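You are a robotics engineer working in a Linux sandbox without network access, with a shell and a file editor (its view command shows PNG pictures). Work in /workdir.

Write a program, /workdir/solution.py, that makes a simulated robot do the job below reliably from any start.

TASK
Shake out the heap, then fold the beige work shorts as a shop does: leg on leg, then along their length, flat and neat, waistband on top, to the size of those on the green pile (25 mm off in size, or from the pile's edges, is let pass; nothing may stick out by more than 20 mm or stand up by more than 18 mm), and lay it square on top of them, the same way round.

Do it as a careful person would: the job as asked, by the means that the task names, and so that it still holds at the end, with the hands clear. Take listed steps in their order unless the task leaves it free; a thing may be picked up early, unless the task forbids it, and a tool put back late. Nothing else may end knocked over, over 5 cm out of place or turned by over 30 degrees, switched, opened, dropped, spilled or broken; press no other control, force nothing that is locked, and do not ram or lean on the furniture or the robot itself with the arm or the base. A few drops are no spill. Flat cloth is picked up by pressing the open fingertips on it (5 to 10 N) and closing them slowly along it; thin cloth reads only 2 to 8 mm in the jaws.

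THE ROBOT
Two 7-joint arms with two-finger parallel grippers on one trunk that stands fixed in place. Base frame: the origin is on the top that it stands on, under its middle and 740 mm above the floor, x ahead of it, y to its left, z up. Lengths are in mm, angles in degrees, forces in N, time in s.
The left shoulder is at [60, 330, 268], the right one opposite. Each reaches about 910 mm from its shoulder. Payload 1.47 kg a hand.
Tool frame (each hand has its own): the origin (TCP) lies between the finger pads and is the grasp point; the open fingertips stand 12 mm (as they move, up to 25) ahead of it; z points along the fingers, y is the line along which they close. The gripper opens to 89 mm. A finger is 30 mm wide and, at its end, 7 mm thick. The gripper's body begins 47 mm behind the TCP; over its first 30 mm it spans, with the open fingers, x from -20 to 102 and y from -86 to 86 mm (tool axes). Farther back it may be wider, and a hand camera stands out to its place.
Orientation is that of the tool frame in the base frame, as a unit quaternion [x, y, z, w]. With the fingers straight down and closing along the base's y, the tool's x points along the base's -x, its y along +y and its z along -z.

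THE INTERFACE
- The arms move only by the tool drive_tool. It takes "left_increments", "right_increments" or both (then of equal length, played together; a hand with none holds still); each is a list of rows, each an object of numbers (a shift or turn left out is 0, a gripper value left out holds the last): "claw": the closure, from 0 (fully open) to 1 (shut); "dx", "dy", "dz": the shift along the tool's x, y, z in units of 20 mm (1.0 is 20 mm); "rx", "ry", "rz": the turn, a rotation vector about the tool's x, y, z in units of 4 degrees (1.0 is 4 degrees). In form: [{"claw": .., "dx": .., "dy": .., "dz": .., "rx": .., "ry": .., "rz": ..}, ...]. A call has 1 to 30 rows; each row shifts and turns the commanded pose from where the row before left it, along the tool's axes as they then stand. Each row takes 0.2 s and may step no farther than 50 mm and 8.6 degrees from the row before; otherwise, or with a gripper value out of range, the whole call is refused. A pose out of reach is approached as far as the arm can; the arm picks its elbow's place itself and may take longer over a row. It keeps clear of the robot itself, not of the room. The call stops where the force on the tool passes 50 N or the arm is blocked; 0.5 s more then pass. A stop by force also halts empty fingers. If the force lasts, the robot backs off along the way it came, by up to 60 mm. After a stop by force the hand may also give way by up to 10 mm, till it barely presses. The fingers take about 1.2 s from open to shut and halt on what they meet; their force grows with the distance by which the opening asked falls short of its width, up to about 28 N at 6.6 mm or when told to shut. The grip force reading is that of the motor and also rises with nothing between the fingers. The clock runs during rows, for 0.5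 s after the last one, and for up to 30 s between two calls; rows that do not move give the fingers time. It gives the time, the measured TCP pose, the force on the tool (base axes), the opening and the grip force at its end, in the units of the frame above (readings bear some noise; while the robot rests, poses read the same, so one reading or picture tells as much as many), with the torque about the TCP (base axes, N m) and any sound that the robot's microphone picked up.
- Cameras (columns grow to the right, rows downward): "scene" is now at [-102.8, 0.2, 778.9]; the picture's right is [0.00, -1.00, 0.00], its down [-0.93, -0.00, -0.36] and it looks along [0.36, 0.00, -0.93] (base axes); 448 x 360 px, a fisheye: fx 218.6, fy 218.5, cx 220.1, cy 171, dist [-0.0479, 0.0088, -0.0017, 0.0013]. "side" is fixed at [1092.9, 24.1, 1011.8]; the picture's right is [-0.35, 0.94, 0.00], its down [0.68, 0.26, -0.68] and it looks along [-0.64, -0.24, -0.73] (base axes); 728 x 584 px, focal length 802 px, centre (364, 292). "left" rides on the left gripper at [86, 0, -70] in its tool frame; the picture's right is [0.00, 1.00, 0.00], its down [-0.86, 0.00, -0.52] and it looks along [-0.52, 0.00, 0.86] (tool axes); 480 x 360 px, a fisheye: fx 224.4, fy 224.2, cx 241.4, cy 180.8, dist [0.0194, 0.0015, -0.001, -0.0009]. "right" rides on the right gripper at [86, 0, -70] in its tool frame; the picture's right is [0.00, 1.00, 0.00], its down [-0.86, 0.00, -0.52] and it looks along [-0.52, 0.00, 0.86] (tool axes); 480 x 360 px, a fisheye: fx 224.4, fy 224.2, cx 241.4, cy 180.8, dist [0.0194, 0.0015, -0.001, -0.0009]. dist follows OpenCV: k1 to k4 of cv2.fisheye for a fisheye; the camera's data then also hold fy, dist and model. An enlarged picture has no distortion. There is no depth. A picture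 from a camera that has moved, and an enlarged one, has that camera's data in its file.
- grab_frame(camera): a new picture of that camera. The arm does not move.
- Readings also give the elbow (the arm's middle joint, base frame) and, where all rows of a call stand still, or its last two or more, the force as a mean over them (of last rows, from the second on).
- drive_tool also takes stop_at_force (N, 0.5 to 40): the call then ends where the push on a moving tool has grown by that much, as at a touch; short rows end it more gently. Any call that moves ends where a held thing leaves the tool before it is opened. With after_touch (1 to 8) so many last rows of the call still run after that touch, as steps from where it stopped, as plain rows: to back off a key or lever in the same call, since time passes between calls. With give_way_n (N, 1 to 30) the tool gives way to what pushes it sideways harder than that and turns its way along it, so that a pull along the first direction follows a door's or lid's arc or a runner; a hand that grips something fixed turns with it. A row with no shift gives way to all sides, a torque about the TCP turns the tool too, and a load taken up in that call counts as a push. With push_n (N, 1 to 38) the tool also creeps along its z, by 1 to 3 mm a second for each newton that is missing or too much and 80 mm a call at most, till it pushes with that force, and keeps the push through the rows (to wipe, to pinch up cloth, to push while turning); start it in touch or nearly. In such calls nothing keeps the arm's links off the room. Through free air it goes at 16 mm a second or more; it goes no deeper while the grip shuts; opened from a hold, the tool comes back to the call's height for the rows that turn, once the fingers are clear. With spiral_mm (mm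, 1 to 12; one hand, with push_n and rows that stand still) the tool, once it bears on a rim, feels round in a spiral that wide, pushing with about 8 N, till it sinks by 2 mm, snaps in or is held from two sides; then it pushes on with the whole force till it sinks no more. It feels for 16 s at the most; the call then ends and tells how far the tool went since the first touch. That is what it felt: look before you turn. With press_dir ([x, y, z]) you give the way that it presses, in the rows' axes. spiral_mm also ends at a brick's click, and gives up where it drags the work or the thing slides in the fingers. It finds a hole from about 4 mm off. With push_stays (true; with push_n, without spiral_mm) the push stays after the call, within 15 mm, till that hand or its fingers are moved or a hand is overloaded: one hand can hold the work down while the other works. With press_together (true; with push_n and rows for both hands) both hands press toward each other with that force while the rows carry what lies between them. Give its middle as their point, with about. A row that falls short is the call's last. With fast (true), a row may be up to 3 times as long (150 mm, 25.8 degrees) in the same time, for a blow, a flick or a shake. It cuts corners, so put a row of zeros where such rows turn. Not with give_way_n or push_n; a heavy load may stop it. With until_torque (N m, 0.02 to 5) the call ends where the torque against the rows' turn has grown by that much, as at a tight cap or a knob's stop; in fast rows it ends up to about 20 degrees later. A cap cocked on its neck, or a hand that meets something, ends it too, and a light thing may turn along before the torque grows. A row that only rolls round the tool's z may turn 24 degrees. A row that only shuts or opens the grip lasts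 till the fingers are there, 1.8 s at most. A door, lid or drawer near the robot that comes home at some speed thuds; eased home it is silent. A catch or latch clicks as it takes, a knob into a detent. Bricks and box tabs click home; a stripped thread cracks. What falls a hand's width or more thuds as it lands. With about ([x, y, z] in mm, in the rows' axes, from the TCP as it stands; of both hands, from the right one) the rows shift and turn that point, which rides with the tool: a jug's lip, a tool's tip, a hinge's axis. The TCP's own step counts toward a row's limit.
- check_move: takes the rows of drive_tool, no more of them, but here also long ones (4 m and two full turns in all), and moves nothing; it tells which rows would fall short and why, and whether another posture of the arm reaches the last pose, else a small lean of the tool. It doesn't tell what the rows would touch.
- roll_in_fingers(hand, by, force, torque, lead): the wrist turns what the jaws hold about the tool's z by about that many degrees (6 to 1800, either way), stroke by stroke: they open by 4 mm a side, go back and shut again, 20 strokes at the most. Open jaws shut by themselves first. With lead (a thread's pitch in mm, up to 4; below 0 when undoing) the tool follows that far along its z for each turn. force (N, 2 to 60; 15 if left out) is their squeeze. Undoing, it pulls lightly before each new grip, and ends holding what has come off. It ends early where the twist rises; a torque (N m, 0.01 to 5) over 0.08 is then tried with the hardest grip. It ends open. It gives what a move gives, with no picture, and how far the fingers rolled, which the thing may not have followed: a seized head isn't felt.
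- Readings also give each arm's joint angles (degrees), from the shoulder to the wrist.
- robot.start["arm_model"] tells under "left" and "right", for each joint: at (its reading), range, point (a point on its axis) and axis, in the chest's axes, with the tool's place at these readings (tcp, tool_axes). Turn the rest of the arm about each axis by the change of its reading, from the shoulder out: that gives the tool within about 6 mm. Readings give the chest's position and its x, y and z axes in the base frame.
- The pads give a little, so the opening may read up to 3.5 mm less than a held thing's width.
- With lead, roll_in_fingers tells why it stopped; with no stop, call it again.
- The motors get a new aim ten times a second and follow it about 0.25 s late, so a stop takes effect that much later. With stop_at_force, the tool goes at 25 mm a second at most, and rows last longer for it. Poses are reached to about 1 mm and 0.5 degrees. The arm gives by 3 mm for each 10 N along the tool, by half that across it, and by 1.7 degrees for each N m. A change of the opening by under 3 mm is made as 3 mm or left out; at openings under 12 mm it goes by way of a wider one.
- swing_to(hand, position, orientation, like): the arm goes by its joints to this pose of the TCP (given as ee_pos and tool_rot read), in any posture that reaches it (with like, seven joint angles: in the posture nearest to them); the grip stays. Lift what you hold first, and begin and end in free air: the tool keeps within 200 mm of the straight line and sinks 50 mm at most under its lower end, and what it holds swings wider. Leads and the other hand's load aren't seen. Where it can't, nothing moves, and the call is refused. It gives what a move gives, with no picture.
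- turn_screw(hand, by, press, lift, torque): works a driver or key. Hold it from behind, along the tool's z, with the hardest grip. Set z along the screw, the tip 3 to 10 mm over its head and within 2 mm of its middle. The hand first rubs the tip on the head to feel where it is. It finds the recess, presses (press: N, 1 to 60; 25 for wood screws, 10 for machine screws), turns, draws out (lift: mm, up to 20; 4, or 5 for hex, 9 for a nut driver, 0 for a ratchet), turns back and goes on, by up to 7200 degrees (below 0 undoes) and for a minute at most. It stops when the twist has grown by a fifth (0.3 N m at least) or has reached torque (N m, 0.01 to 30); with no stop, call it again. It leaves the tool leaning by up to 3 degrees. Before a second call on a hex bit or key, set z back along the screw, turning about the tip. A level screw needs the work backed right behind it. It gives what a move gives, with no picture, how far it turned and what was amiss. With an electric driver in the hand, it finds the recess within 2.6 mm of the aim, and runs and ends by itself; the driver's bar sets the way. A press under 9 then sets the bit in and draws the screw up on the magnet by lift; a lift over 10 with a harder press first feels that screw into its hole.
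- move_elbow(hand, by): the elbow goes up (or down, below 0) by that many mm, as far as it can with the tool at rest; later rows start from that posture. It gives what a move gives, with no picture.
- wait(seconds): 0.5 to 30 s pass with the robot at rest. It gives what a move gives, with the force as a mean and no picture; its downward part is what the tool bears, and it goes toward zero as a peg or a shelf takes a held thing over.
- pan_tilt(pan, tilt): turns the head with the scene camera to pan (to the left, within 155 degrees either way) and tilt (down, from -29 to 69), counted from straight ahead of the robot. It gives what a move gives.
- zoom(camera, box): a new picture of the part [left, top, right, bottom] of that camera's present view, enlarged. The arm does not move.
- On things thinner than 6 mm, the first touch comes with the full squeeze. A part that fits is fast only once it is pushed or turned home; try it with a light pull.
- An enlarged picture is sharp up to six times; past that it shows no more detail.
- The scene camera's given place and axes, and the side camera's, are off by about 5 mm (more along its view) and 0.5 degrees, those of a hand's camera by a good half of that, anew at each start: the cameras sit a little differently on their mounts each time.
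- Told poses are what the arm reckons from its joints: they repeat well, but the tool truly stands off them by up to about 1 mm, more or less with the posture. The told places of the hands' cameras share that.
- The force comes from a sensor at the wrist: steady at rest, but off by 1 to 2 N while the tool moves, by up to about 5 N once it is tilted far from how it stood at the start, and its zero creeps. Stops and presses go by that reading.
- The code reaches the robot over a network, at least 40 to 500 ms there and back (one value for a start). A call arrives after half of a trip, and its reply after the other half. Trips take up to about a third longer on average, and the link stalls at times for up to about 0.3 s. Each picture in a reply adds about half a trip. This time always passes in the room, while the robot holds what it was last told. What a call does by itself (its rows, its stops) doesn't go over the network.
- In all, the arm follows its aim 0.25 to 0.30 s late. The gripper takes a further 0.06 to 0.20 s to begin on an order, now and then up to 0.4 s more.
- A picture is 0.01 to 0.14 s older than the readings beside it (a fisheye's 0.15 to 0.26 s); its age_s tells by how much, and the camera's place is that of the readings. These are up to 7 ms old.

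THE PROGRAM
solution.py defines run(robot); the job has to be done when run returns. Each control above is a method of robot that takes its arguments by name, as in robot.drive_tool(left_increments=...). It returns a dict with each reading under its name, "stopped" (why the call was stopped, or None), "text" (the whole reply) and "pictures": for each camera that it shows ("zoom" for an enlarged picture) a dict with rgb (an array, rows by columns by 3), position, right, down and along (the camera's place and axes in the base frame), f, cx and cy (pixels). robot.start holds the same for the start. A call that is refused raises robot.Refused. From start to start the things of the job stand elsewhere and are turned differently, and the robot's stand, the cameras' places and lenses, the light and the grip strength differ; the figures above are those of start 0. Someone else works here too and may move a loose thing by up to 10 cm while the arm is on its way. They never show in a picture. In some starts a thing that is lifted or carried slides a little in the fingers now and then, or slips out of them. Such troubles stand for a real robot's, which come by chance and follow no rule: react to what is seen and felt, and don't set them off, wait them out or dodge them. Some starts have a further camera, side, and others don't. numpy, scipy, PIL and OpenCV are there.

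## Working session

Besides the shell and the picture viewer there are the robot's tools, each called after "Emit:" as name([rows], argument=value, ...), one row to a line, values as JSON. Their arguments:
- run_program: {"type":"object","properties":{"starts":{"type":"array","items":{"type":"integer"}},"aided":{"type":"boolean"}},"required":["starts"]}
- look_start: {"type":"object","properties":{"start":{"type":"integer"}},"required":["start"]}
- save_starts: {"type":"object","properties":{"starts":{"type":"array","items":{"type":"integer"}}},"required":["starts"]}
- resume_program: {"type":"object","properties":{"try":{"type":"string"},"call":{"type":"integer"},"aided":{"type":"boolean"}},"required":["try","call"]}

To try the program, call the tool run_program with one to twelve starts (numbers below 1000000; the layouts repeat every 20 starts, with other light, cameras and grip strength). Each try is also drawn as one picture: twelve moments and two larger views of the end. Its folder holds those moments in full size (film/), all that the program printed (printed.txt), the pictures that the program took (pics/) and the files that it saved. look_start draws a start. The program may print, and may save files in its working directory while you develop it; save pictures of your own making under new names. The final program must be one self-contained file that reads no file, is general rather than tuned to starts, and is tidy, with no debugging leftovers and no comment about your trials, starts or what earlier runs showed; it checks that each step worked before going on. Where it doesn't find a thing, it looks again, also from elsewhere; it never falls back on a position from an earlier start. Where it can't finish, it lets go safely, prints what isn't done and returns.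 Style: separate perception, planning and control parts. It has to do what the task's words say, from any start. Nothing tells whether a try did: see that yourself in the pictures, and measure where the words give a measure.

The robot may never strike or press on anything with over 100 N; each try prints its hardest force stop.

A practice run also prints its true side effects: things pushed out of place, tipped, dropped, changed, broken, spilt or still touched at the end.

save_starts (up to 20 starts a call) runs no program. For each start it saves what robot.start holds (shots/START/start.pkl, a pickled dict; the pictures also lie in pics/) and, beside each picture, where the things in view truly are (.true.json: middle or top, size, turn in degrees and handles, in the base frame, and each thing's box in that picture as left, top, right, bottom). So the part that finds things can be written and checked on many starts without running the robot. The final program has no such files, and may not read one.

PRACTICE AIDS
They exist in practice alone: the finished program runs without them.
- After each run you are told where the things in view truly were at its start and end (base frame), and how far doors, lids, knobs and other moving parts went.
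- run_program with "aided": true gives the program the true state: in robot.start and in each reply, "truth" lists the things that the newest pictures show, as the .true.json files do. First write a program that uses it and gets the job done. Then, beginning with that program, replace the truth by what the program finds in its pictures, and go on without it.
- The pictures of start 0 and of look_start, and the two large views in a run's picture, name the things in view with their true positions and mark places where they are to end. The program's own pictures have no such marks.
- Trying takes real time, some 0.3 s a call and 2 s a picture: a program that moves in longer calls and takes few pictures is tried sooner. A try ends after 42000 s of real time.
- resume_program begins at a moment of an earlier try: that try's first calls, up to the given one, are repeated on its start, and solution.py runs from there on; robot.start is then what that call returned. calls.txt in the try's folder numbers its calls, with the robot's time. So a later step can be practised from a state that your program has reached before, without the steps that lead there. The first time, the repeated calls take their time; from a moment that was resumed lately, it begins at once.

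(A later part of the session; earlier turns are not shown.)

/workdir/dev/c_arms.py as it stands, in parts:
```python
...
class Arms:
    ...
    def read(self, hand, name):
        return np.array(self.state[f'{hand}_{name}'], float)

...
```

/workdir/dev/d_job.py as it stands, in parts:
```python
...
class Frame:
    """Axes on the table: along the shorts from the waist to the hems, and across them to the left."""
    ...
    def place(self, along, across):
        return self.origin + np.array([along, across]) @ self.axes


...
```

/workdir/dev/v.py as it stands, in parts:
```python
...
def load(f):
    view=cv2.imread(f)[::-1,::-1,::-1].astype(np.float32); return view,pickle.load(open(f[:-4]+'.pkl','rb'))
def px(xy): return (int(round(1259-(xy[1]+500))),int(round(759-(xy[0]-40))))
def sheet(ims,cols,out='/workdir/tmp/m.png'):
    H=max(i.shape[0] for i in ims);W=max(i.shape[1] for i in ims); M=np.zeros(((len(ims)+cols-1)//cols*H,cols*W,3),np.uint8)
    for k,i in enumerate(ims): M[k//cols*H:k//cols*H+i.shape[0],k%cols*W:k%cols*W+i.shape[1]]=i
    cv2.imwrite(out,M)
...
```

View /workdir/tmp/m.png

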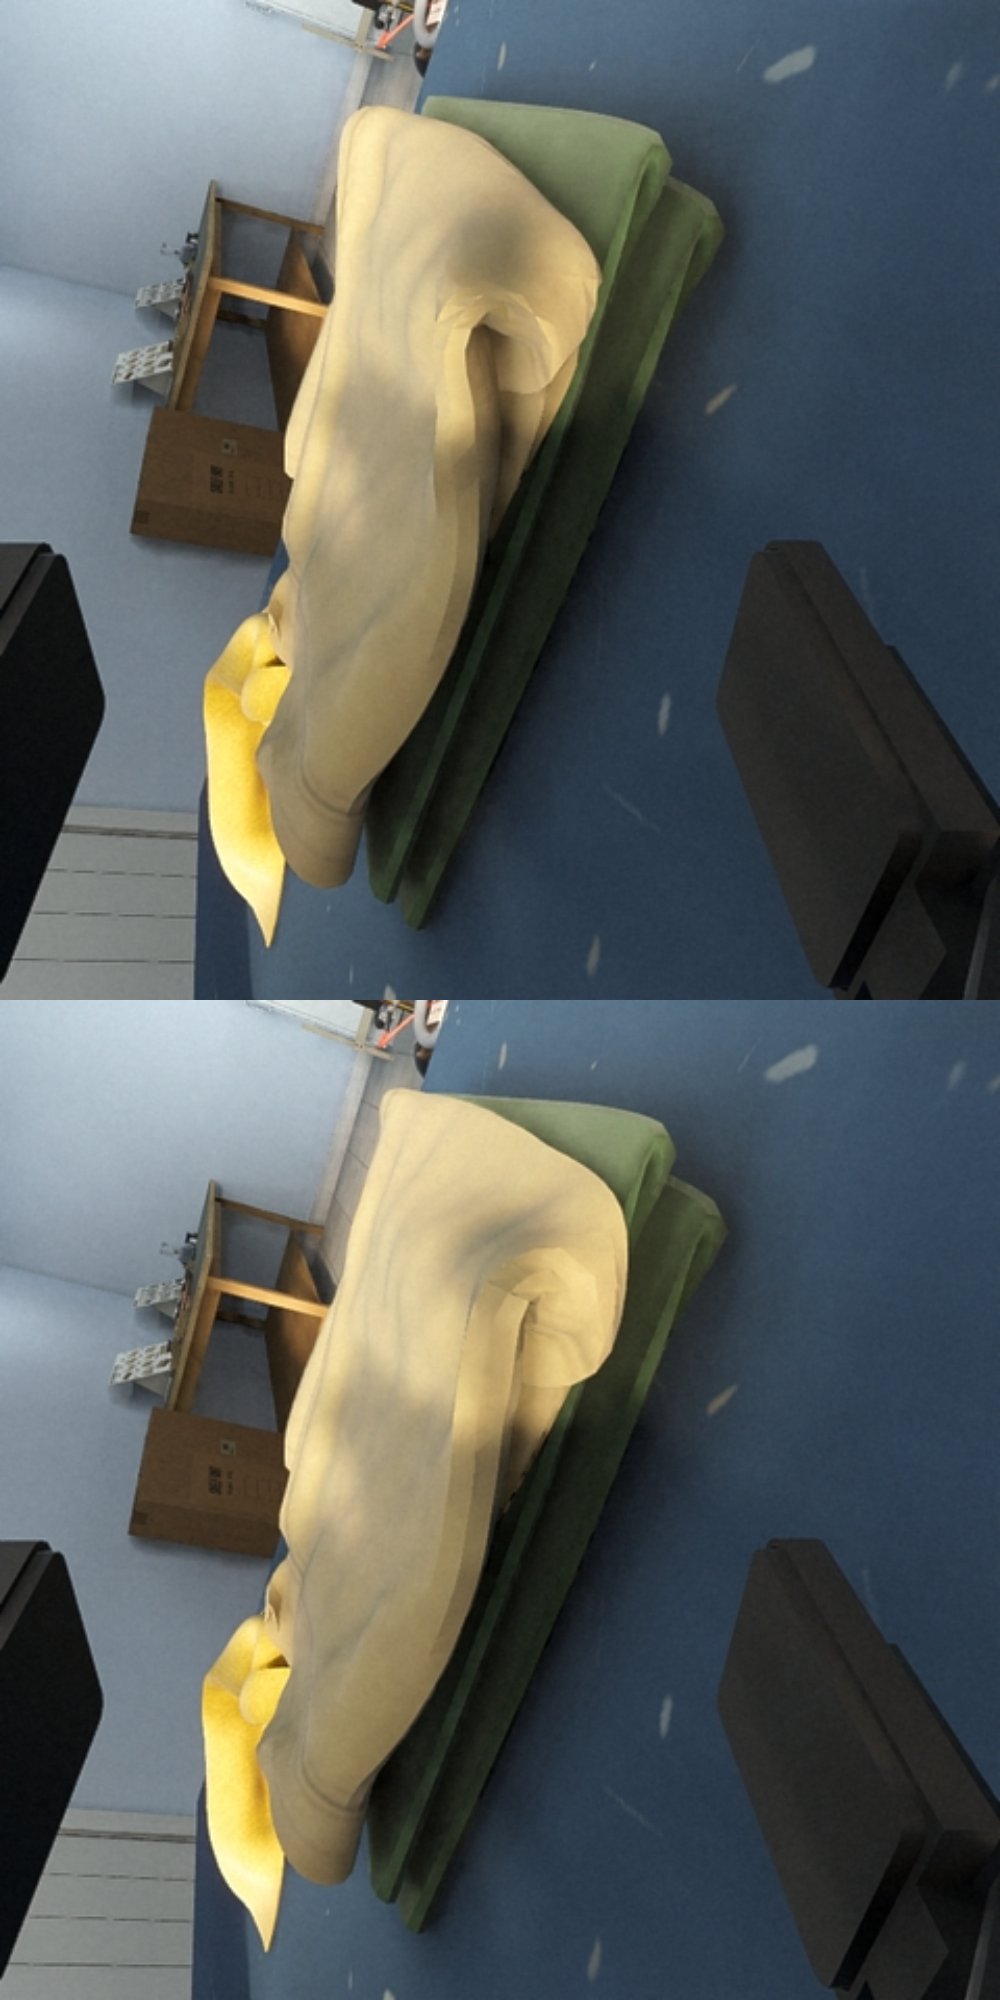

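```bash
cd /workdir; for d in runs/017_*; do echo "== $d"; grep -E "^(VIEW|first|second|trail|span|pair |SETBACK)" $d/log.txt | cut -c1-150 | head -9; done
```

```text
== runs/017_start0
VIEW 1 heap ['B[ 297. -192.] w13 a93', '-[ 501. -276.] w13 a115', 'A[339. -47.] w3 a127', '-[ 287. -108.] w12 a114']
first left 40.0 [ 307.8 -191.2] -88.17911454015496 1.8208854598450237 91.82088545984503
trail left 0 [420.  -80.  720.   25.6  38.2 -40. ]
VIEW 3 k1 ['-[ 313. -121.] w48 a113']
trail left 180 [ 420.   -80.   720.  -154.4   38.2  -40. ]
VIEW 4 k2 ['A[519.  50.] w34 a99']
second 40.0 [508.8  47.1] 107.40064406449721
SETBACK the left hand has lost the shorts
VIEW 5 k3 ['A[611.  88.] w28 a94', 'B[434. 223.] w17 a96']
== runs/017_start1
VIEW 1 heap ['B[ 234. -283.] w8 a90', '-[ 445. -347.] w15 a122', 'A[ 256. -133.] w0 a128', '-[ 212. -200.] w8 a116']
first left 40.0 [ 244.5 -281.3] -81.99881726997245 8.001182730027562 98.00118273002757
trail left 180 [ 420.   -80.   720.  -157.7   38.2  -40. ]
VIEW 3 k1 ['h[ 569. -301.] w7 a89', 'A[520.  -6.] w19 a102']
second 40.0 [509.4  -5.1] 87.20123683051847
span 325.9
VIEW 4 k2 ['A[ 189. -182.] w41 a127', 'B[211. 173.] w27 a92']
pair [211.2 173. ] [ 189.1 -181.7] 355.41037572267265 [199.9 -12.4] -1.5622005259011047 12.724475
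SETBACK the left arm fell short
== runs/017_start10
VIEW 1 heap ['B[ 361. -317.] w11 a94', '-[ 582. -307.] w14 a121', '-[ 573. -171.] w12 a114', 'A[ 332. -167.] w0 a131', '-[ 313. -248.] w13 a116']
first right 40.0 [ 370.4 -311.5] -61.17441924920186 28.825580750798142 118.82558075079814
trail right 0 [420.  -80.  720.  165.9  33.2  30.7]
VIEW 3 k1 ['A[602. -51.] w42 a110']
trail right 180 [420.  -80.  720.  -14.1  33.2  30.7]
VIEW 4 k2 ['A[331. -24.] w5 a105']
second 40.0 [339.9 -30.4] -122.95756474537221
span 352.0
VIEW 5 k3 ['B[ 200. -188.] w38 a110', 'A[199. 177.] w25 a80']
== runs/017_start11
VIEW 1 heap ['-[ 449. -286.] w17 a114', 'A[327. -34.] w0 a123', '-[267. -86.] w11 a116', 'B[ 264. -170.] w11 a96']
first left 40.0 [ 274.8 -171. ] -97.34007751309065 -7.340077513090649 82.65992248690935
trail left 0 [420.  -80.  720.   25.8  38.2 -40. ]
VIEW 3 k1 ['-[ 317. -132.] w28 a113']
trail left 180 [ 420.   -80.   720.  -154.2   38.2  -40. ]
VIEW 4 k2 ['A[509.  23.] w11 a107']
second 40.0 [497.7  22. ] 95.11811287819091
span 329.0
VIEW 5 k3 ['A[ 205. -198.] w41 a115', 'B[219. 122.] w3 a47']
== runs/017_start12
VIEW 1 heap ['B[ 300. -312.] w8 a92', '-[ 521. -303.] w15 a120', 'A[ 273. -162.] w0 a129', '-[ 253. -241.] w6 a117']
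first left 40.0 [ 309.6 -306.9] -62.911831927801515 27.088168072198464 117.08816807219847
trail left 180 [ 420.   -80.   720.  -157.4   38.2  -40. ]
VIEW 3 k1 ['A[484.  25.] w16 a103']
second 40.0 [472.9  24.4] 91.88883587393596
SETBACK the right hand has lost the shorts
VIEW 4 k2 ['A[489.  25.] w6 a108', 'B[278. 224.] w0 a84']
first right 40.0 [280.8 213.6] 12.506734358585845 -77.49326564141415 -167.49326564141413
trail right 180 [420.  -80.  720.  168.4  33.2  30.7]
== runs/017_start15
VIEW 1 heap ['B[ 204. -232.] w7 a93', '-[ 417. -277.] w17 a115', 'A[217. -82.] w1 a121', '-[ 178. -151.] w17 a116']
first left 40.0 [ 215.1 -229.6] -79.11695401321136 10.883045986788613 100.88304598678862
trail left 0 [420.  -80.  720.   22.8  38.2 -40. ]
VIEW 3 k1 ['-[372.  33.] w44 a94', '-[306.  19.] w43 a77']
trail left 180 [ 420.   -80.   720.  -157.2   38.2  -40. ]
VIEW 4 k2 ['A[493.   7.] w0 a97', 'A[488.  33.] w0 a123']
second 40.0 [482.6   9.1] 80.82226186126593
SETBACK the right hand has lost the shorts
VIEW 5 k3 []
== runs/017_start19
VIEW 1 heap ['B[ 230. -260.] w9 a92', '-[ 444. -239.] w16 a115', 'A[ 198. -114.] w0 a122']
first left 40.0 [ 240.1 -254.7] -61.14918481354958 28.850815186450422 118.85081518645043
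trail left 0 [420.  -80.  720.   23.1  38.2 -40. ]
VIEW 3 k1 ['-[ 303. -125.] w11 a107']
trail left 180 [ 420.   -80.   720.  -156.9   38.2  -40. ]
VIEW 4 k2 ['-[ 569. -140.] w12 a125', 'A[511.   8.] w0 a109']
second 40.0 [499.6   7.4] 92.37846568153162
SETBACK the right hand has lost the shorts
VIEW 5 k3 ['-[ 570. -141.] w12 a133', 'A[508.   6.] w0 a126', 'B[293. 211.] w28 a104']
== runs/017_start2
VIEW 1 heap ['B[ 229. -304.] w9 a92', '-[ 444. -353.] w19 a123', 'A[ 239. -152.] w0 a125', '-[ 201. -223.] w11 a117']
first left 40.0 [ 240.2 -301.1] -77.1757789475591 12.824221052440903 102.8242210524409
trail left 180 [ 420.   -80.   720.  -157.4   38.2  -40. ]
VIEW 3 k1 ['A[480.  35.] w2 a106', '-[426. 112.] w14 a108']
second 40.0 [468.8  32.3] 102.4049074881082
SETBACK the right hand has lost the shorts
VIEW 4 k2 ['A[480.  33.] w25 a112', 'B[293. 226.] w9 a100']
first right 40.0 [293.2 215.3] 0.5516686323057769 -89.44833136769422 0.5516686323057803
trail right 180 [420.  -80.  720.  167.9  33.2  30.7]
== runs/017_start4
VIEW 1 heap ['B[ 410. -290.] w13 a100', '-[ 627. -373.] w8 a115', '-[ 664. -241.] w23 a116', 'A[ 444. -140.] w1 a131', '-[ 394. -206.] w14 a115']
first right 40.0 [ 420.8 -288.9] 95.62272135654621 5.622721356546215 95.62272135654621
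trail right 180 [420.  -80.  720.  166.2  33.2  30.7]
VIEW 3 k1 ['A[315. -38.] w24 a102']
second 40.0 [325.1 -40.9] -107.05280233737335
span 365.0
VIEW 4 k2 ['B[ 197. -202.] w28 a74', 'A[201. 178.] w16 a76']
pair [200.6 178.4] [ 197.1 -202. ] 380.41824077818126 [198.9 -19.8] -0.028741385976545075 6.803374
SETBACK the left arm fell short
== runs/017_start5
VIEW 1 heap ['-[ 551. -374.] w11 a112', '-[ 627. -269.] w20 a115', 'A[ 454. -100.] w3 a133', '-[ 385. -145.] w13 a113', 'B[ 372. -227.] w12 a96']
first left 40.0 [ 382.8 -230.4] -105.64026149440511 -15.640261494405113 74.35973850559489
trail left 180 [ 420.   -80.   720.  -154.4   38.2  -40. ]
VIEW 3 k1 ['h[ 570. -338.] w15 a97', 'A[520.  52.] w27 a98']
second 40.0 [511.   45.8] 122.87377208046871
SETBACK the left hand has lost the shorts
VIEW 4 k2 ['B[529. 193.] w26 a75']
first left 40.0 [522.8 184.6] -36.54287843127375 -126.54287843127375 -36.542878431273756
trail left 180 [420.  -80.  720.   25.6  38.2 -40. ]
== runs/017_start7
VIEW 1 heap ['-[ 307. -260.] w9 a118', 'B[ 356. -328.] w11 a92', '-[ 576. -313.] w20 a122', '-[ 564. -177.] w14 a118', 'A[ 323. -180.] w1 a129']
first right 36.42314882690738 [ 365.6 -322.1] -59.03864074860544 30.961359251394555 120.96135925139457
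trail right 0 [420.  -80.  720.  163.5  33.2  30.7]
VIEW 3 k1 []
trail right 180 [420.  -80.  720.  -16.5  33.2  30.7]
VIEW 4 k2 ['A[339. -53.] w10 a101']
second 40.0 [348.5 -59.2] -123.63004793521694
span 358.0
VIEW 5 k3 ['B[ 239. -259.] w37 a77', 'A[236. 116.] w22 a85']
== runs/017_start8
VIEW 1 heap ['B[ 361. -225.] w12 a100', '-[ 576. -290.] w20 a115', '-[ 611. -165.] w15 a115', 'A[387. -77.] w0 a128', '-[ 341. -144.] w11 a116']
first left 40.0 [ 372.  -223.6] -82.40617800024242 7.593821999757568 97.59382199975758
trail left 180 [ 420.   -80.   720.  -153.8   38.2  -40. ]
VIEW 3 k1 ['A[530. -34.] w19 a96']
second 40.0 [519.3 -31.5] 77.8753481033392
span 331.70000000000005
VIEW 4 k2 ['A[ 222. -194.] w42 a113', 'B[229. 121.] w1 a76']
pair [228.6 121. ] [ 222.2 -193.9] 314.89682021415206 [225.4 -34.4] -1.6556664084638584 16.652227
SETBACK the right hand has lost the shorts
```

```bash
cd /workdir; python3 dev/v.py 3 0.62 runs/017_start1/view01.png runs/017_start1/view03.png runs/017_start1/view04.png runs/017_start12/view03.png runs/017_start8/view03.png runs/017_start8/view04.png runs/017_start4/view03.png runs/017_start10/view04.png runs/017_start7/view04.png; for s in 1 4 10 7 8 11 0 5; do echo s$s; grep -A14 -E "^(first|second)" runs/017_start$s/log.txt | grep -oE "[LR]\[[^]]*\] F\[[^]]*\] w[0-9.]+ g[0-9]+" | grep -v -E "w(3[0-9]|[4-8][0-9])\." | awk '{print substr($0,1,1), $(NF-1), $NF}' | uniq | tr '\n' ';'; echo; done
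```

```text
s1
L w2.4 g26;L w2.4 g25;L w2.4 g26;L w1.9 g26;R w3.6 g8;L w1.9 g26;R w3.1 g6;L w1.9 g26;R w6.5 g0;L w1.9 g25;R w2.4 g25;L w1.9 g26;R w2.4 g24;L w1.9 g26;R w2.4 g25;L w1.9 g26;R w2.4 g25;L w1.9 g25;R w2.4 g24;
s4
R w2.0 g28;R w1.6 g28;L w1.6 g28;R w1.6 g28;L w1.6 g28;R w1.6 g28;L w1.6 g28;R w1.6 g28;L w1.6 g28;R w1.6 g28;L w1.6 g28;R w1.6 g28;L w1.6 g28;R w1.6 g27;L w1.6 g28;R w1.6 g28;
s10
R w2.7 g26;R w2.3 g26;R w2.0 g26;L w2.0 g26;R w2.0 g26;L w2.0 g26;R w2.0 g26;L w2.0 g27;R w2.0 g26;L w2.0 g26;R w2.0 g26;L w2.0 g27;R w2.0 g26;L w2.0 g26;R w2.0 g26;L w2.0 g26;R w2.0 g26;L w2.0 g26;R w2.0 g26;
s7
R w2.0 g28;R w1.6 g28;L w2.8 g28;R w1.6 g28;L w2.8 g28;R w1.6 g28;L w2.8 g28;R w1.6 g28;L w2.4 g28;R w1.6 g28;L w2.4 g28;R w1.6 g28;L w2.4 g28;R w1.6 g28;L w2.4 g28;R w1.6 g28;
s8
L w2.3 g28;L w2.1 g27;L w2.1 g28;L w2.1 g29;L w2.1 g28;L w1.6 g27;L w1.6 g28;L w1.6 g29;L w1.6 g27;R w2.3 g6;L w1.6 g28;R w2.3 g5;L w1.6 g28;R w4.8 g1;L w1.6 g28;R w1.6 g28;L w1.6 g28;R w1.6 g28;L w1.6 g28;R w1.6 g28;L w1.6 g28;R w1.6 g28;L w1.6 g28;R w1.6 g28;L w29.7 g0;L w2.8 g28;L w2.3 g29;L w2.3 g28;L w29.7 g0;L w2.8 g28;
s11
L w2.3 g23;L w2.3 g22;L w2.0 g23;R w5.3 g5;L w2.0 g22;R w4.3 g3;L w2.0 g23;R w6.9 g0;L w2.0 g22;R w2.6 g21;L w2.0 g22;R w2.6 g21;L w2.0 g23;R w2.6 g22;L w2.0 g23;R w2.6 g21;L w2.0 g23;R w2.6 g21;
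s0
L w2.9 g8;L w2.9 g7;L w5.6 g0;L w2.3 g28;L w2.0 g28;L w1.2 g28;L w1.2 g29;L w1.2 g28;R w4.0 g7;L w1.2 g28;R w3.6 g6;L w1.2 g28;R w7.2 g0;L w1.2 g28;R w3.2 g23;L w1.2 g28;R w2.9 g24;L w0.0 g19;R w2.9 g23;L w29.6 g0;L w1.2 g28;L w0.8 g28;L w29.6 g0;R w29.6 g0;R w1.2 g28;R w0.8 g28;R w2.0 g28;
s5
L w2.4 g28;L w2.4 g27;L w1.9 g28;L w1.7 g28;L w1.7 g27;L w1.7 g28;R w2.9 g28;L w1.7 g28;R w2.9 g28;L w1.7 g28;R w2.9 g28;L w0.0 g23;R w2.9 g28;R w29.5 g0;L w3.1 g28;L w2.9 g28;
```

View /workdir/tmp/m.png

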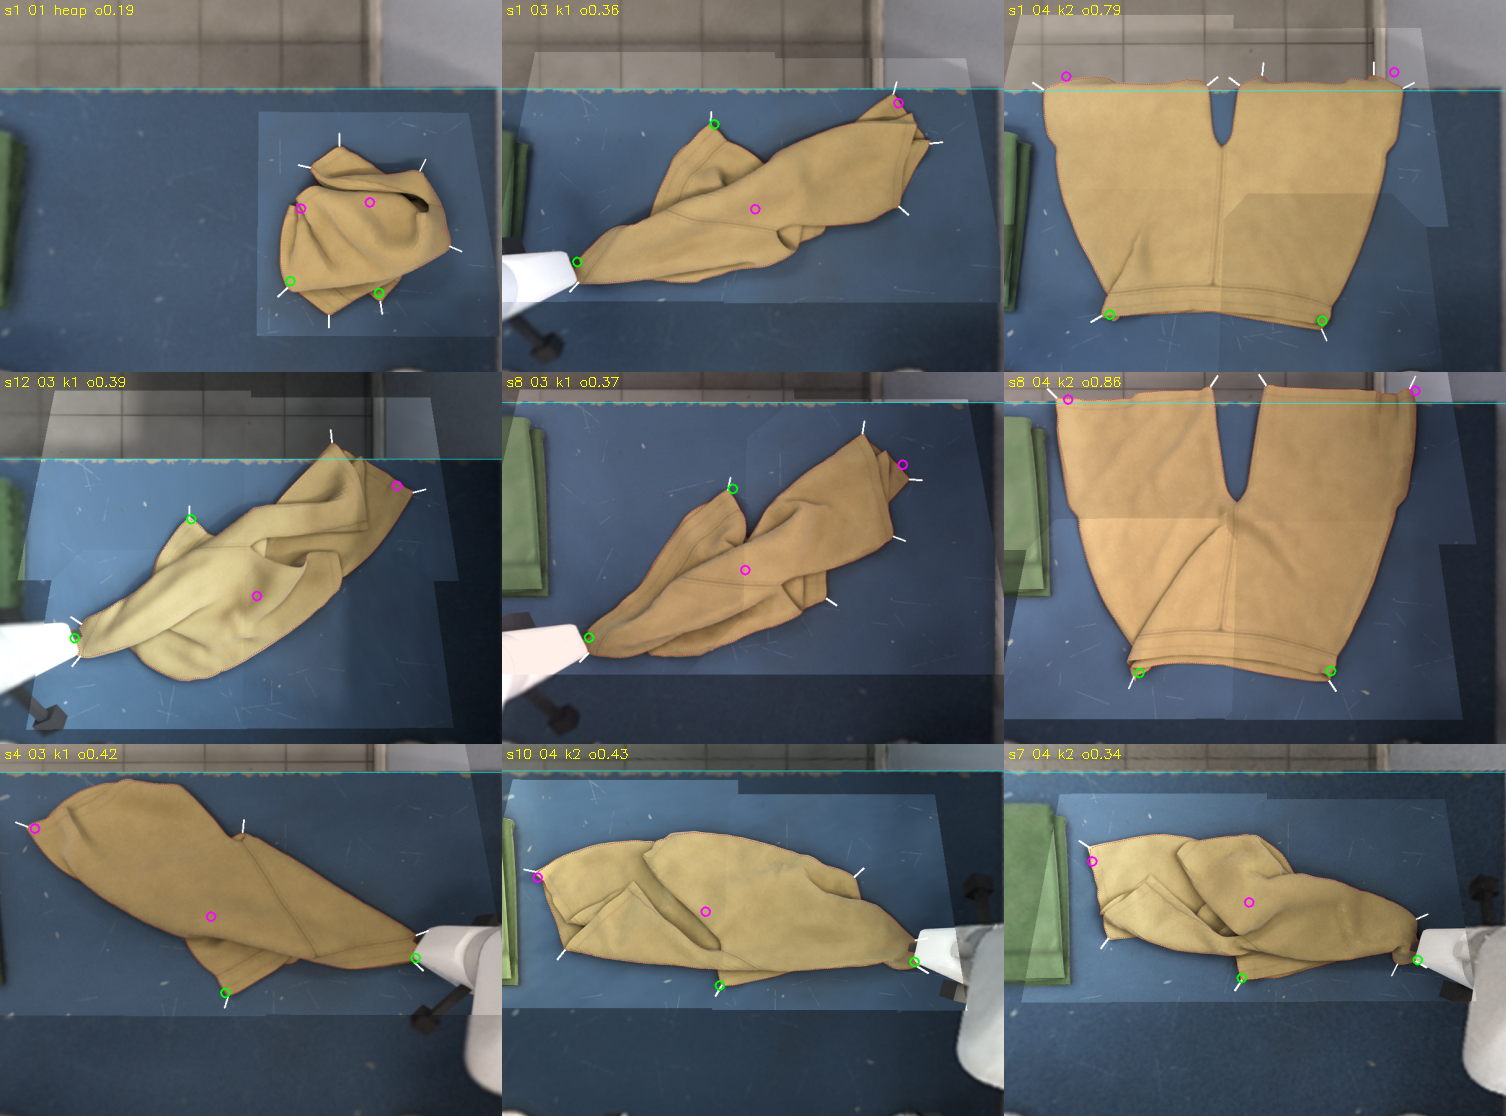

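```bash
cd /workdir; for s in 12 2 19 15; do echo s$s; grep -A9 -m1 -E "^second" runs/017_start$s/log.txt | sed -E 's/L\[[^]]*\] F\[[^]]*\] w[0-9.]+ g[0-9]+ m-?[0-9]+//; s/\|.*//' | cut -c1-140; done; echo; for s in 1 8 4; do echo s$s; grep -A8 -m1 -E "^second" runs/017_start$s/log.txt | sed -E 's/\|.*//' | cut -c1-170; done
```

```text
s12
second 40.0 [472.9  24.4] 91.88883587393596
t=63.7 r=618 swing  R[486, -61, 180, 92, 0, 0] F[-0.4  0.3  0. ] w79.9 g0 m105 
t=65.1 r=635 drive  R[486, -61, 180, 92, 0, 0] F[-0.4  0.2 -0.3] w70.0 g0 m105 
confirm right [483.9  24.7] [-0.5  1. ]
t=67.4 r=669 drive  R[473, 24, 90, 92, 0, 0] F[-0.5  0.1 -0.4] w32.1 g0 m91 
t=68.8 r=688 drive  R[472, 26, 40, 92, 0, 0] F[-0.4  0.  -0.6] w32.1 g0 m88 
t=71.3 r=729 drive  R[473, 27, 28, 92, 0, 0] F[-2.5 -0.1  7.5] w0.0 g22 m88 
t=72.3 r=745 drive  R[472, 26, 32, 92, 0, 0] F[-0.3  0.2 -0.2] w0.0 g23 m88 
SETBACK the right hand has lost the shorts
t=74.7 r=778 drive  R[472, 26, 32, 92, 0, 0] F[-0.1  0.  -0.5] w30.0 g0 m87 
s2
second 40.0 [468.8  32.3] 102.4049074881082
t=69.2 r=700 swing  R[498, -49, 180, 102, 0, 0] F[0.  0.  0.2] w80.0 g0 m105 
t=70.4 r=719 drive  R[498, -49, 180, 102, 0, 0] F[0.1 0.1 0.2] w70.0 g0 m105 
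confirm right [479.6  34.7] [-6.3 -6.2]
t=73.1 r=762 drive  R[463, 25, 91, 102, 0, 0] F[0.6 0.  0. ] w31.9 g0 m78 
t=74.3 r=781 drive  R[462, 26, 39, 102, 0, 0] F[0.4 0.1 0.3] w31.9 g0 m71 
t=77.4 r=833 drive  R[462, 27, 29, 102, 0, 0] F[-2.6 -0.2  6.7] w0.0 g23 m71 
t=78.5 r=855 drive  R[462, 26, 34, 102, 0, 0] F[0.1 0.3 0.2] w0.0 g23 m71 
SETBACK the right hand has lost the shorts
t=80.1 r=879 drive  R[462, 26, 34, 102, 0, 0] F[ 0.4 -0.1  0.2] w30.0 g0 m71 
s19
second 40.0 [499.6   7.4] 92.37846568153162
t=116.1 r=1217 swing  R[514, -78, 180, 92, 0, 0] F[-0.1 -0.2 -0.2] w80.1 g0 m105 
t=117.7 r=1236 drive  R[514, -78, 180, 92, 0, 0] F[-0.2  0.  -0.2] w69.9 g0 m105 
confirm right [510.6   7.9] [-6.2  0.9]
t=120.8 r=1275 drive  R[493, 9, 90, 92, 0, 0] F[ 0.2  0.1 -0.1] w32.0 g0 m88 
t=122.2 r=1292 drive  R[493, 8, 40, 92, 0, 0] F[-0.1 -0.1  0.1] w32.0 g0 m86 
t=125.2 r=1334 drive  R[494, 9, 28, 93, 0, 0] F[-1.7  0.4  6. ] w0.0 g22 m86 
t=126.4 r=1352 drive  R[493, 8, 33, 93, 0, 0] F[-0.4  0.2  0.2] w0.0 g23 m86 
SETBACK the right hand has lost the shorts
t=128.2 r=1373 drive  R[493, 8, 33, 93, 0, 0] F[ 0.2 -0.2  0.2] w29.9 g0 m86 
s15
second 40.0 [482.6   9.1] 80.82226186126593
t=112.4 r=1145 swing  R[480, -78, 180, 81, 0, 0] F[ 0.  -0.1  0.1] w80.0 g0 m105 
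t=113.7 r=1159 drive  R[480, -78, 180, 81, 0, 0] F[0.  0.  0.1] w70.1 g0 m105 
confirm right [493.4   7.4] [-2.7  3.5]
t=116.8 r=1196 drive  R[480, 13, 90, 81, 0, 0] F[ 0.2 -0.7  0.3] w32.0 g0 m94 
t=118.1 r=1209 drive  R[480, 13, 40, 81, 0, 0] F[-0.3  0.1  0.5] w32.0 g0 m89 
t=121.0 r=1247 drive  R[481, 14, 30, 81, 0, 0] F[-0.9  0.5  6.8] w6.1 g21 m90 
t=122.2 r=1264 drive  R[480, 14, 33, 81, 0, 0] F[-0.5  0.8  0.8] w5.1 g19 m89 
t=123.9 r=1287 drive  R[478, 13, 200, 81, 0, 0] F[-0.7  0.2 -0.7] w5.1 g18 m105 
t=127.3 r=1327 drive  R[458, -46, 332, 92, 2, 1] F[-0.4 -0.5  0.2] w0.0 g0 m105 stopped in row 12 (right hand): the held thing left the tool

s1
second 40.0 [509.4  -5.1] 87.20123683051847
t=77.4 r=726 swing L[292, 210, 44, -158, -3, 2] F[ 0.4 -0.9  0.3] w1.9 g26 m87 R[517, -92, 180, 87, 0, 0] F[0.4 0.1 0.1] w79.9 g0 m105 
t=78.8 r=748 drive L[292, 210, 44, -158, -3, 2] F[ 0.3 -1.1  0.3] w1.9 g26 m87 R[517, -91, 180, 87, 0, 0] F[ 0.2 -0.1  0.2] w70.1 g0 m105 
confirm right [520.4  -5.7] [-4.2 -8. ]
t=82.2 r=796 drive L[292, 210, 44, -158, -3, 2] F[ 0.2 -1.   0.3] w1.9 g26 m87 R[505, -14, 90, 87, 0, 0] F[ 0.2 -0.3  0.1] w31.9 g0 m105 
t=83.7 r=814 drive L[292, 210, 44, -158, -3, 2] F[ 0.2 -1.   0.2] w1.9 g26 m87 R[505, -13, 40, 87, 0, 0] F[0.4 0.1 0.2] w31.9 g0 m105 
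t=90.5 r=929 drive L[292, 210, 44, -158, -3, 2] F[ 0.3 -1.   0.3] w1.9 g26 m87 R[505, -12, 28, 87, 0, 0] F[-1.5 -0.2  7.4] w3.6 g8 m105 
t=91.8 r=951 drive L[292, 210, 44, -158, -3, 2] F[ 0.  -0.9  0.2] w1.9 g26 m87 R[505, -13, 33, 87, 0, 0] F[0.1 0.1 0.3] w3.1 g6 m105 
t=93.5 r=979 drive L[292, 210, 44, -158, -3, 2] F[ 0.1 -1.   0.3] w1.9 g26 m87 R[505, -13, 33, 87, 0, 0] F[0.3 0.  0.5] w6.5 g0 m105 
s8
second 40.0 [519.3 -31.5] 77.8753481033392
t=66.7 r=618 swing L[289, 194, 44, -154, -3, 1] F[ 0.2 -0.4  0. ] w1.6 g27 m90 R[512, -117, 180, 78, 0, 0] F[-0.1  0.1  0.1] w80.0 g0 m105 
t=67.9 r=631 drive L[289, 194, 44, -154, -3, 1] F[ 0.2 -0.4  0. ] w1.6 g28 m90 R[512, -118, 180, 78, 0, 0] F[-0.1  0.   0.2] w69.9 g0 m105 
confirm right [530.  -33.8] [-5.7 -9.2]
t=70.6 r=656 drive L[289, 194, 44, -154, -3, 1] F[ 0.1 -0.3  0. ] w1.6 g28 m90 R[514, -42, 90, 77, 0, 0] F[ 0.1 -0.1  0.3] w32.0 g0 m105 
t=71.8 r=666 drive L[289, 194, 44, -154, -3, 1] F[ 0.1 -0.4  0. ] w1.6 g29 m90 R[513, -41, 40, 78, 0, 0] F[-0.3 -0.2  0.3] w32.0 g0 m105 
t=78.5 r=770 drive L[289, 194, 44, -154, -3, 1] F[ 0.1 -0.3  0. ] w1.6 g27 m90 R[514, -40, 29, 78, 0, 0] F[-1.2  0.7  6.1] w2.3 g6 m105 
t=79.5 r=787 drive L[289, 194, 44, -154, -3, 1] F[ 0.1 -0.3  0. ] w1.6 g28 m90 R[512, -40, 33, 78, 0, 0] F[ 0.  -0.1  0.7] w2.3 g5 m105 
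t=81.1 r=809 drive L[289, 194, 44, -154, -3, 1] F[ 0.2 -0.3  0. ] w1.6 g28 m90 R[513, -40, 33, 78, 0, 0] F[ 0.2 -0.2  0.6] w4.8 g1 m105 
s4
second 40.0 [325.1 -40.9] -107.05280233737335
t=78.0 r=687 swing L[340, 45, 180, -107, 0, 0] F[ 0.2 -0.4  0.5] w80.0 g0 m169 R[381, -345, 46, 147, 0, 0] F[0.1 0.9 0.2] w1.6 g28 m53 
t=79.8 r=712 drive L[340, 45, 180, -107, 0, 0] F[ 0.  -0.5  0.2] w70.0 g0 m169 R[381, -345, 46, 147, 0, 0] F[0.1 0.7 0.1] w1.6 g28 m53 
confirm left [314.6 -37.7] [1.9 1.7]
t=83.2 r=758 drive L[327, -39, 90, -107, 0, 0] F[-0.1 -0.4  0.2] w32.0 g0 m135 R[381, -345, 46, 147, 0, 0] F[0.1 0.8 0.2] w1.6 g28 m52 
t=84.7 r=777 drive L[328, -39, 40, -107, 0, 0] F[0.1 0.1 0.5] w32.0 g0 m129 R[381, -345, 46, 147, 0, 0] F[0.1 0.8 0.2] w1.6 g28 m52 
t=87.6 r=821 drive L[328, -40, 28, -107, 0, 0] F[-0.5  1.   5.8] w1.6 g28 m128 R[381, -345, 46, 147, 0, 0] F[0.1 0.8 0.2] w1.6 g28 m52 
t=88.8 r=841 drive L[328, -39, 33, -107, 0, 0] F[ 0.1 -0.4  0.6] w1.6 g28 m129 R[381, -345, 46, 147, 0, 0] F[0.  0.8 0.1] w1.6 g28 m52 
make_room right -5.852003864640892 33.88141996104184
```

```bash
cd /workdir; python3 - <<'E'
import sys; sys.argv=['x']; exec(open('dev/v.py').read().split("if __name__")[0])
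for f in ['runs/017_start4/view04.png','runs/017_start10/view05.png','runs/017_start7/view05.png','runs/017_start1/view04.png','runs/027_start10/view01.png','runs/027_start10/view02.png','runs/028_start10/view02.png']:
    v,i=load(f); print(f,i['t']); print('   ',i.get('green'), i.get('edge'))
v,i=load('runs/017_start10/view02.png'); print(i['green'])
a=np.ascontiguousarray(v[::-1,::-1,::-1]).astype(np.uint8)
g=i['green']; c=np.array(g['centre'][:2]) if 'centre' in g else None
v2,i2=load('runs/028_start10/view02.png'); b=np.ascontiguousarray(v2[::-1,::-1,::-1]).astype(np.uint8)
for im in (a,b):
    F=Frame(np.array([472.,475]),3.)
    P=[px(F.place(s*139,t*158.5)) for s,t in ((1,1),(1,-1),(-1,-1),(-1,1))]
    cv2.polylines(im,[np.array(P)],True,(0,0,255),1)
x,y=px((472,475))
sheet([cv2.resize(im[y-200:y+200,x-200:x+200],None,fx=1.6,fy=1.6) for im in (a,b)],2)
E
```

```text
runs/017_start4/view04.png {'name': 'beige work shorts', 'centre': [437.0, -17.0, 3.0], 'corners': [[671.0, -293.0, 16.0], [672.0, 256.0, 2.0], [203.0, 177.0, 11.0], [200.0, -198.0, 20.0]], 'top_z': 27.0, 'own_corners': [[671.0, -293.0, 16.0], [671.0, 255.0, 15.0], [203.0, 177.0, 11.0], [197.0, -187.0, 7.0]], 'lies_open': 0.93, 'neck': [219.0, -13.0, 2.0]}
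    {'name': 'folded green shorts', 'centre': [465.0, 500.0, 24.0], 'size': [317.0, 278.0, 16.0], 'yaw': 97.0, 'tilt': 0, 'foot_top_z': [16.0, 32.0]} 679.0
runs/017_start10/view05.png {'name': 'beige work shorts', 'centre': [439.0, -15.0, 4.0], 'corners': [[672.0, -292.0, 17.0], [676.0, 257.0, 2.0], [200.0, 167.0, 19.0], [198.0, -192.0, 2.0]], 'top_z': 28.0, 'own_corners': [[672.0, -292.0, 17.0], [675.0, 258.0, 15.0], [200.0, 166.0, 11.0], [200.0, -182.0, 2.0]], 'lies_open': 0.93, 'neck': [236.0, -18.0, 2.0]}
    {'name': 'folded green shorts', 'centre': [472.0, 475.0, 24.0], 'size': [317.0, 278.0, 16.0], 'yaw': 93.0, 'tilt': 0, 'foot_top_z': [16.0, 32.0]} 682.0
runs/017_start7/view05.png {'name': 'beige work shorts', 'centre': [480.0, -72.0, 3.0], 'corners': [[715.0, -354.0, 8.0], [711.0, 205.0, 0.0], [240.0, 109.0, 19.0], [245.0, -258.0, 18.0]], 'top_z': 19.0, 'own_corners': [[715.0, -350.0, -7.0], [711.0, 205.0, 0.0], [240.0, 109.0, 19.0], [242.0, -245.0, 7.0]], 'lies_open': 0.92, 'neck': [265.0, -69.0, 2.0]}
    {'name': 'folded green shorts', 'centre': [474.0, 388.0, 24.0], 'size': [317.0, 278.0, 16.0], 'yaw': 93.0, 'tilt': 0, 'foot_top_z': [16.0, 32.0]} 670.0
runs/017_start1/view04.png {'name': 'beige work shorts', 'centre': [429.0, -24.0, -5.0], 'corners': [[616.0, -294.0, -67.0], [605.0, 240.0, -43.0], [213.0, 160.0, 9.0], [202.0, -191.0, 8.0]], 'top_z': 26.0, 'own_corners': [[597.0, 230.0, -85.0], [604.0, -299.0, -72.0], [203.0, -183.0, 14.0], [213.0, 160.0, 9.0]], 'lies_open': 0.79, 'neck': [222.0, -9.0, 5.0]}
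    {'name': 'folded green shorts', 'centre': [385.0, 450.0, 24.0], 'size': [317.0, 278.0, 16.0], 'yaw': 85.0, 'tilt': 0, 'foot_top_z': [16.0, 32.0]} 577.0
runs/027_start10/view01.png {'name': 'beige work shorts', 'centre': [439.0, -15.0, 4.0], 'corners': [[672.0, -292.0, 17.0], [676.0, 257.0, 2.0], [200.0, 167.0, 19.0], [198.0, -192.0, 2.0]], 'top_z': 28.0, 'own_corners': [[672.0, -292.0, 17.0], [675.0, 258.0, 15.0], [200.0, 166.0, 11.0], [200.0, -182.0, 2.0]], 'lies_open': 0.93, 'neck': [236.0, -18.0, 2.0]}
    None None
runs/027_start10/view02.png {'name': 'beige work shorts', 'centre': [431.0, 113.0, 6.0], 'corners': [[664.0, 14.0, 2.0], [671.0, 267.0, 8.0], [200.0, 169.0, 17.0], [206.0, -5.0, 17.0]], 'top_z': 33.0, 'own_corners': [[667.0, 256.0, 24.0], [671.0, 267.0, 8.0], [200.0, 168.0, 9.0], [204.0, 139.0, 20.0]], 'lies_open': 0.48, 'neck': [226.0, -12.0, 7.0]}
    None None
runs/028_start10/view02.png {'name': 'beige work shorts', 'centre': [470.0, 443.0, 43.0], 'corners': [[591.0, 323.0, 44.0], [574.0, 586.0, 47.0], [361.0, 589.0, 30.0], [346.0, 318.0, 43.0]], 'top_z': 76.0, 'own_corners': [[403.0, 590.0, 34.0], [361.0, 589.0, 30.0], [324.0, 496.0, 41.0], [332.0, 464.0, 50.0]], 'lies_open': 0.3, 'neck': [353.0, 321.0, 37.0]}
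    None None
NoneTraceback (most recent call last):
  File "<stdin>", line 6, in <module>
TypeError: argument of type 'NoneType' is not iterable
```

View /workdir/tmp/m.png

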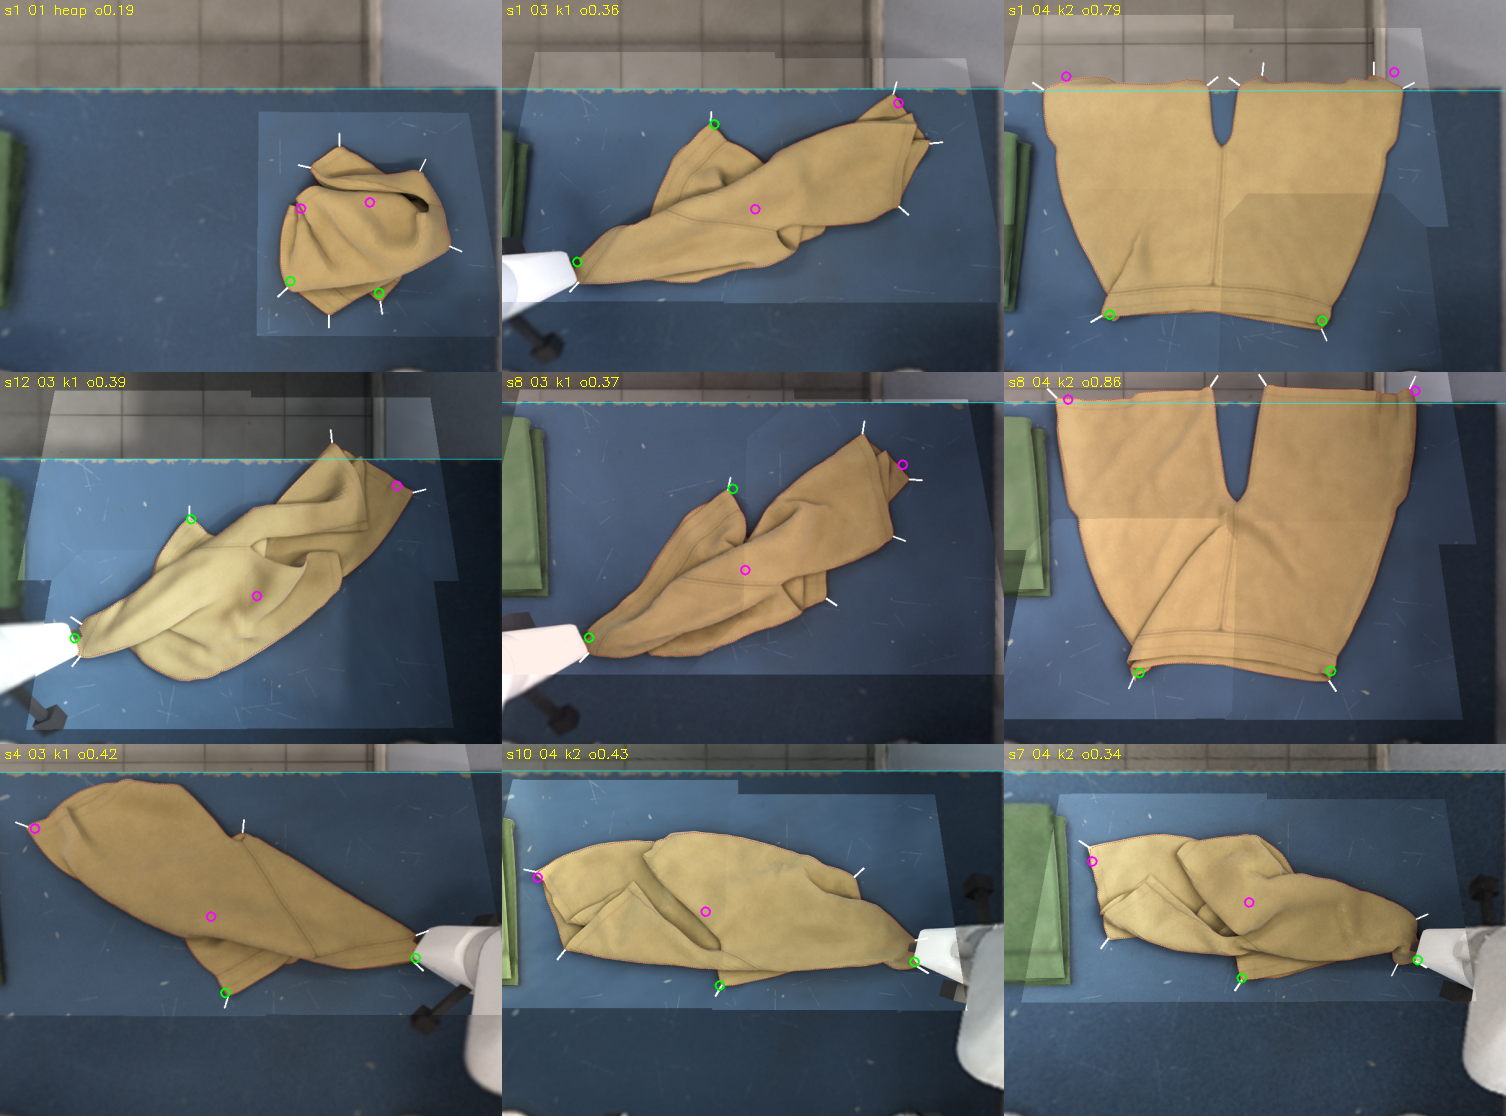

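```bash
cd /workdir; python3 - <<'E'
import sys; sys.argv=['x']; exec(open('dev/v.py').read().split("if __name__")[0])
v,i=load('runs/017_start10/view02.png')
a=np.ascontiguousarray(v[::-1,::-1,::-1]).astype(np.uint8)
v2,i2=load('runs/028_start10/view02.png'); b=np.ascontiguousarray(v2[::-1,::-1,::-1]).astype(np.uint8)
for im in (a,b):
    F=Frame(np.array([472.,475]),3.)
    P=[px(F.place(s*139,t*158.5)) for s,t in ((1,1),(1,-1),(-1,-1),(-1,1))]
    cv2.polylines(im,[np.array(P)],True,(0,0,255),1)
x,y=px((472,475))
v3,i3=load('runs/027_start10/view01.png'); c=np.ascontiguousarray(v3[::-1,::-1,::-1]).astype(np.uint8)
for p in i3['t']['own_corners']: cv2.circle(c,px(p),4,(0,0,255),1)
x3,y3=px((440,-15))
sheet([cv2.resize(im[y-200:y+200,x-200:x+200],None,fx=1.4,fy=1.4) for im in (a,b)]+[cv2.resize(c[y3-320:y3+320,x3-320:x3+320],(560,560))],3)
E
```

```text
(no output)
```

View /workdir/tmp/m.png

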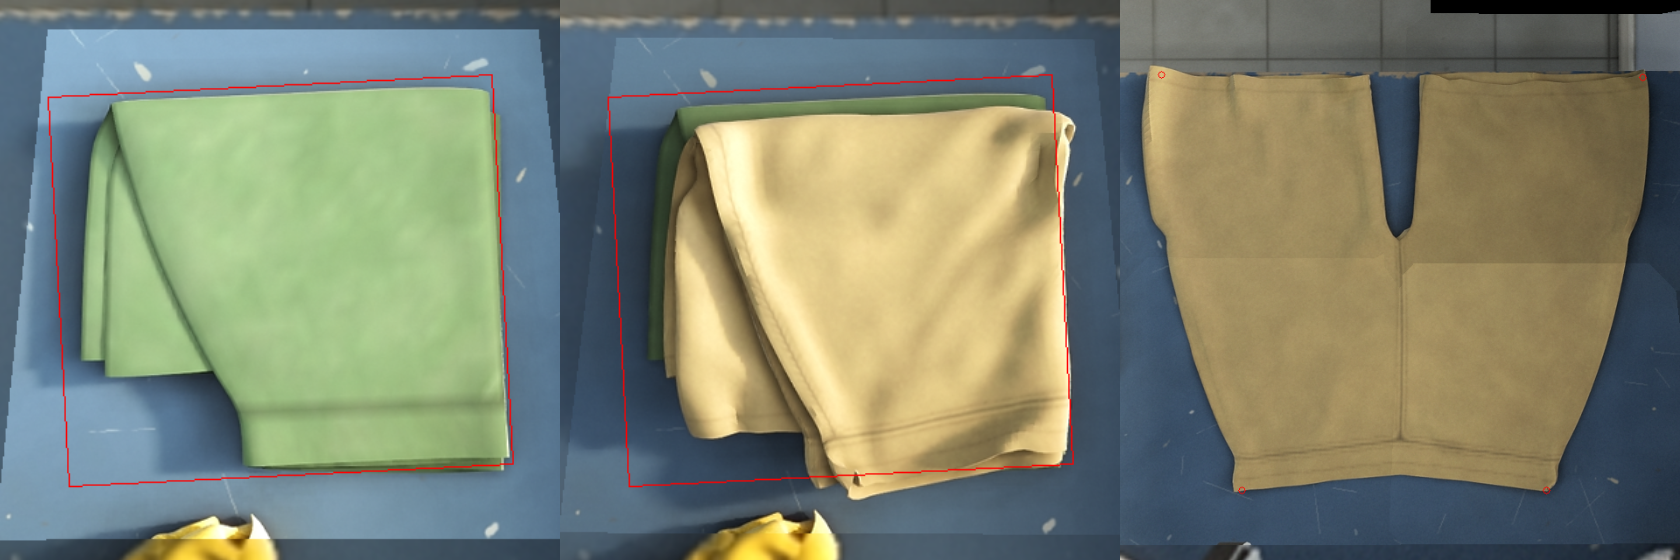

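```bash
cd /workdir; python3 - <<'E'
import sys; sys.argv=['x']; exec(open('dev/v.py').read().split("if __name__")[0])
ims=[]
for s in (0,1,4,7,12,19):
    v,i=load(f'runs/017_start{s}/view02.png'); a=np.ascontiguousarray(v[::-1,::-1,::-1]).astype(np.uint8)
    g=load(f'runs/017_start{s}/view03.png')[1]['green'] or load(f'runs/017_start{s}/view01.png')[1]['green']; print(s,g)
    F=Frame(np.array(g['centre'][:2]),g['yaw']-90)
    P=[px(F.place(s*139,t*158.5)) for s,t in ((1,1),(1,-1),(-1,-1),(-1,1))]
    cv2.polylines(a,[np.array(P)],True,(0,0,255),1); x,y=px(F.origin)
    ims.append(cv2.resize(a[y-175:y+175,x-185:x+185],None,fx=1.25,fy=1.25))
sheet(ims,3)
E
```

```text
0 {'name': 'folded green shorts', 'centre': [463.0, 492.0, 8.0], 'size': [317.0, 278.0, 16.0], 'yaw': 90.0, 'tilt': 0, 'foot_top_z': [-3.0, 18.0]}
1 {'name': 'folded green shorts', 'centre': [392.0, 445.0, 8.0], 'size': [317.0, 278.0, 16.0], 'yaw': 82.0, 'tilt': 0, 'foot_top_z': [-3.0, 18.0]}
4 {'name': 'folded green shorts', 'centre': [465.0, 500.0, 24.0], 'size': [317.0, 278.0, 16.0], 'yaw': 97.0, 'tilt': 0, 'foot_top_z': [16.0, 32.0]}
7 {'name': 'folded green shorts', 'centre': [474.0, 388.0, 24.0], 'size': [317.0, 278.0, 16.0], 'yaw': 93.0, 'tilt': 0, 'foot_top_z': [16.0, 32.0]}
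12 {'name': 'folded green shorts', 'centre': [413.0, 451.0, 8.0], 'size': [317.0, 278.0, 16.0], 'yaw': 88.0, 'tilt': 0, 'foot_top_z': [-3.0, 18.0]}
19 {'name': 'folded green shorts', 'centre': [397.0, 430.0, 8.0], 'size': [317.0, 278.0, 16.0], 'yaw': 95.0, 'tilt': 0, 'foot_top_z': [-3.0, 18.0]}
```

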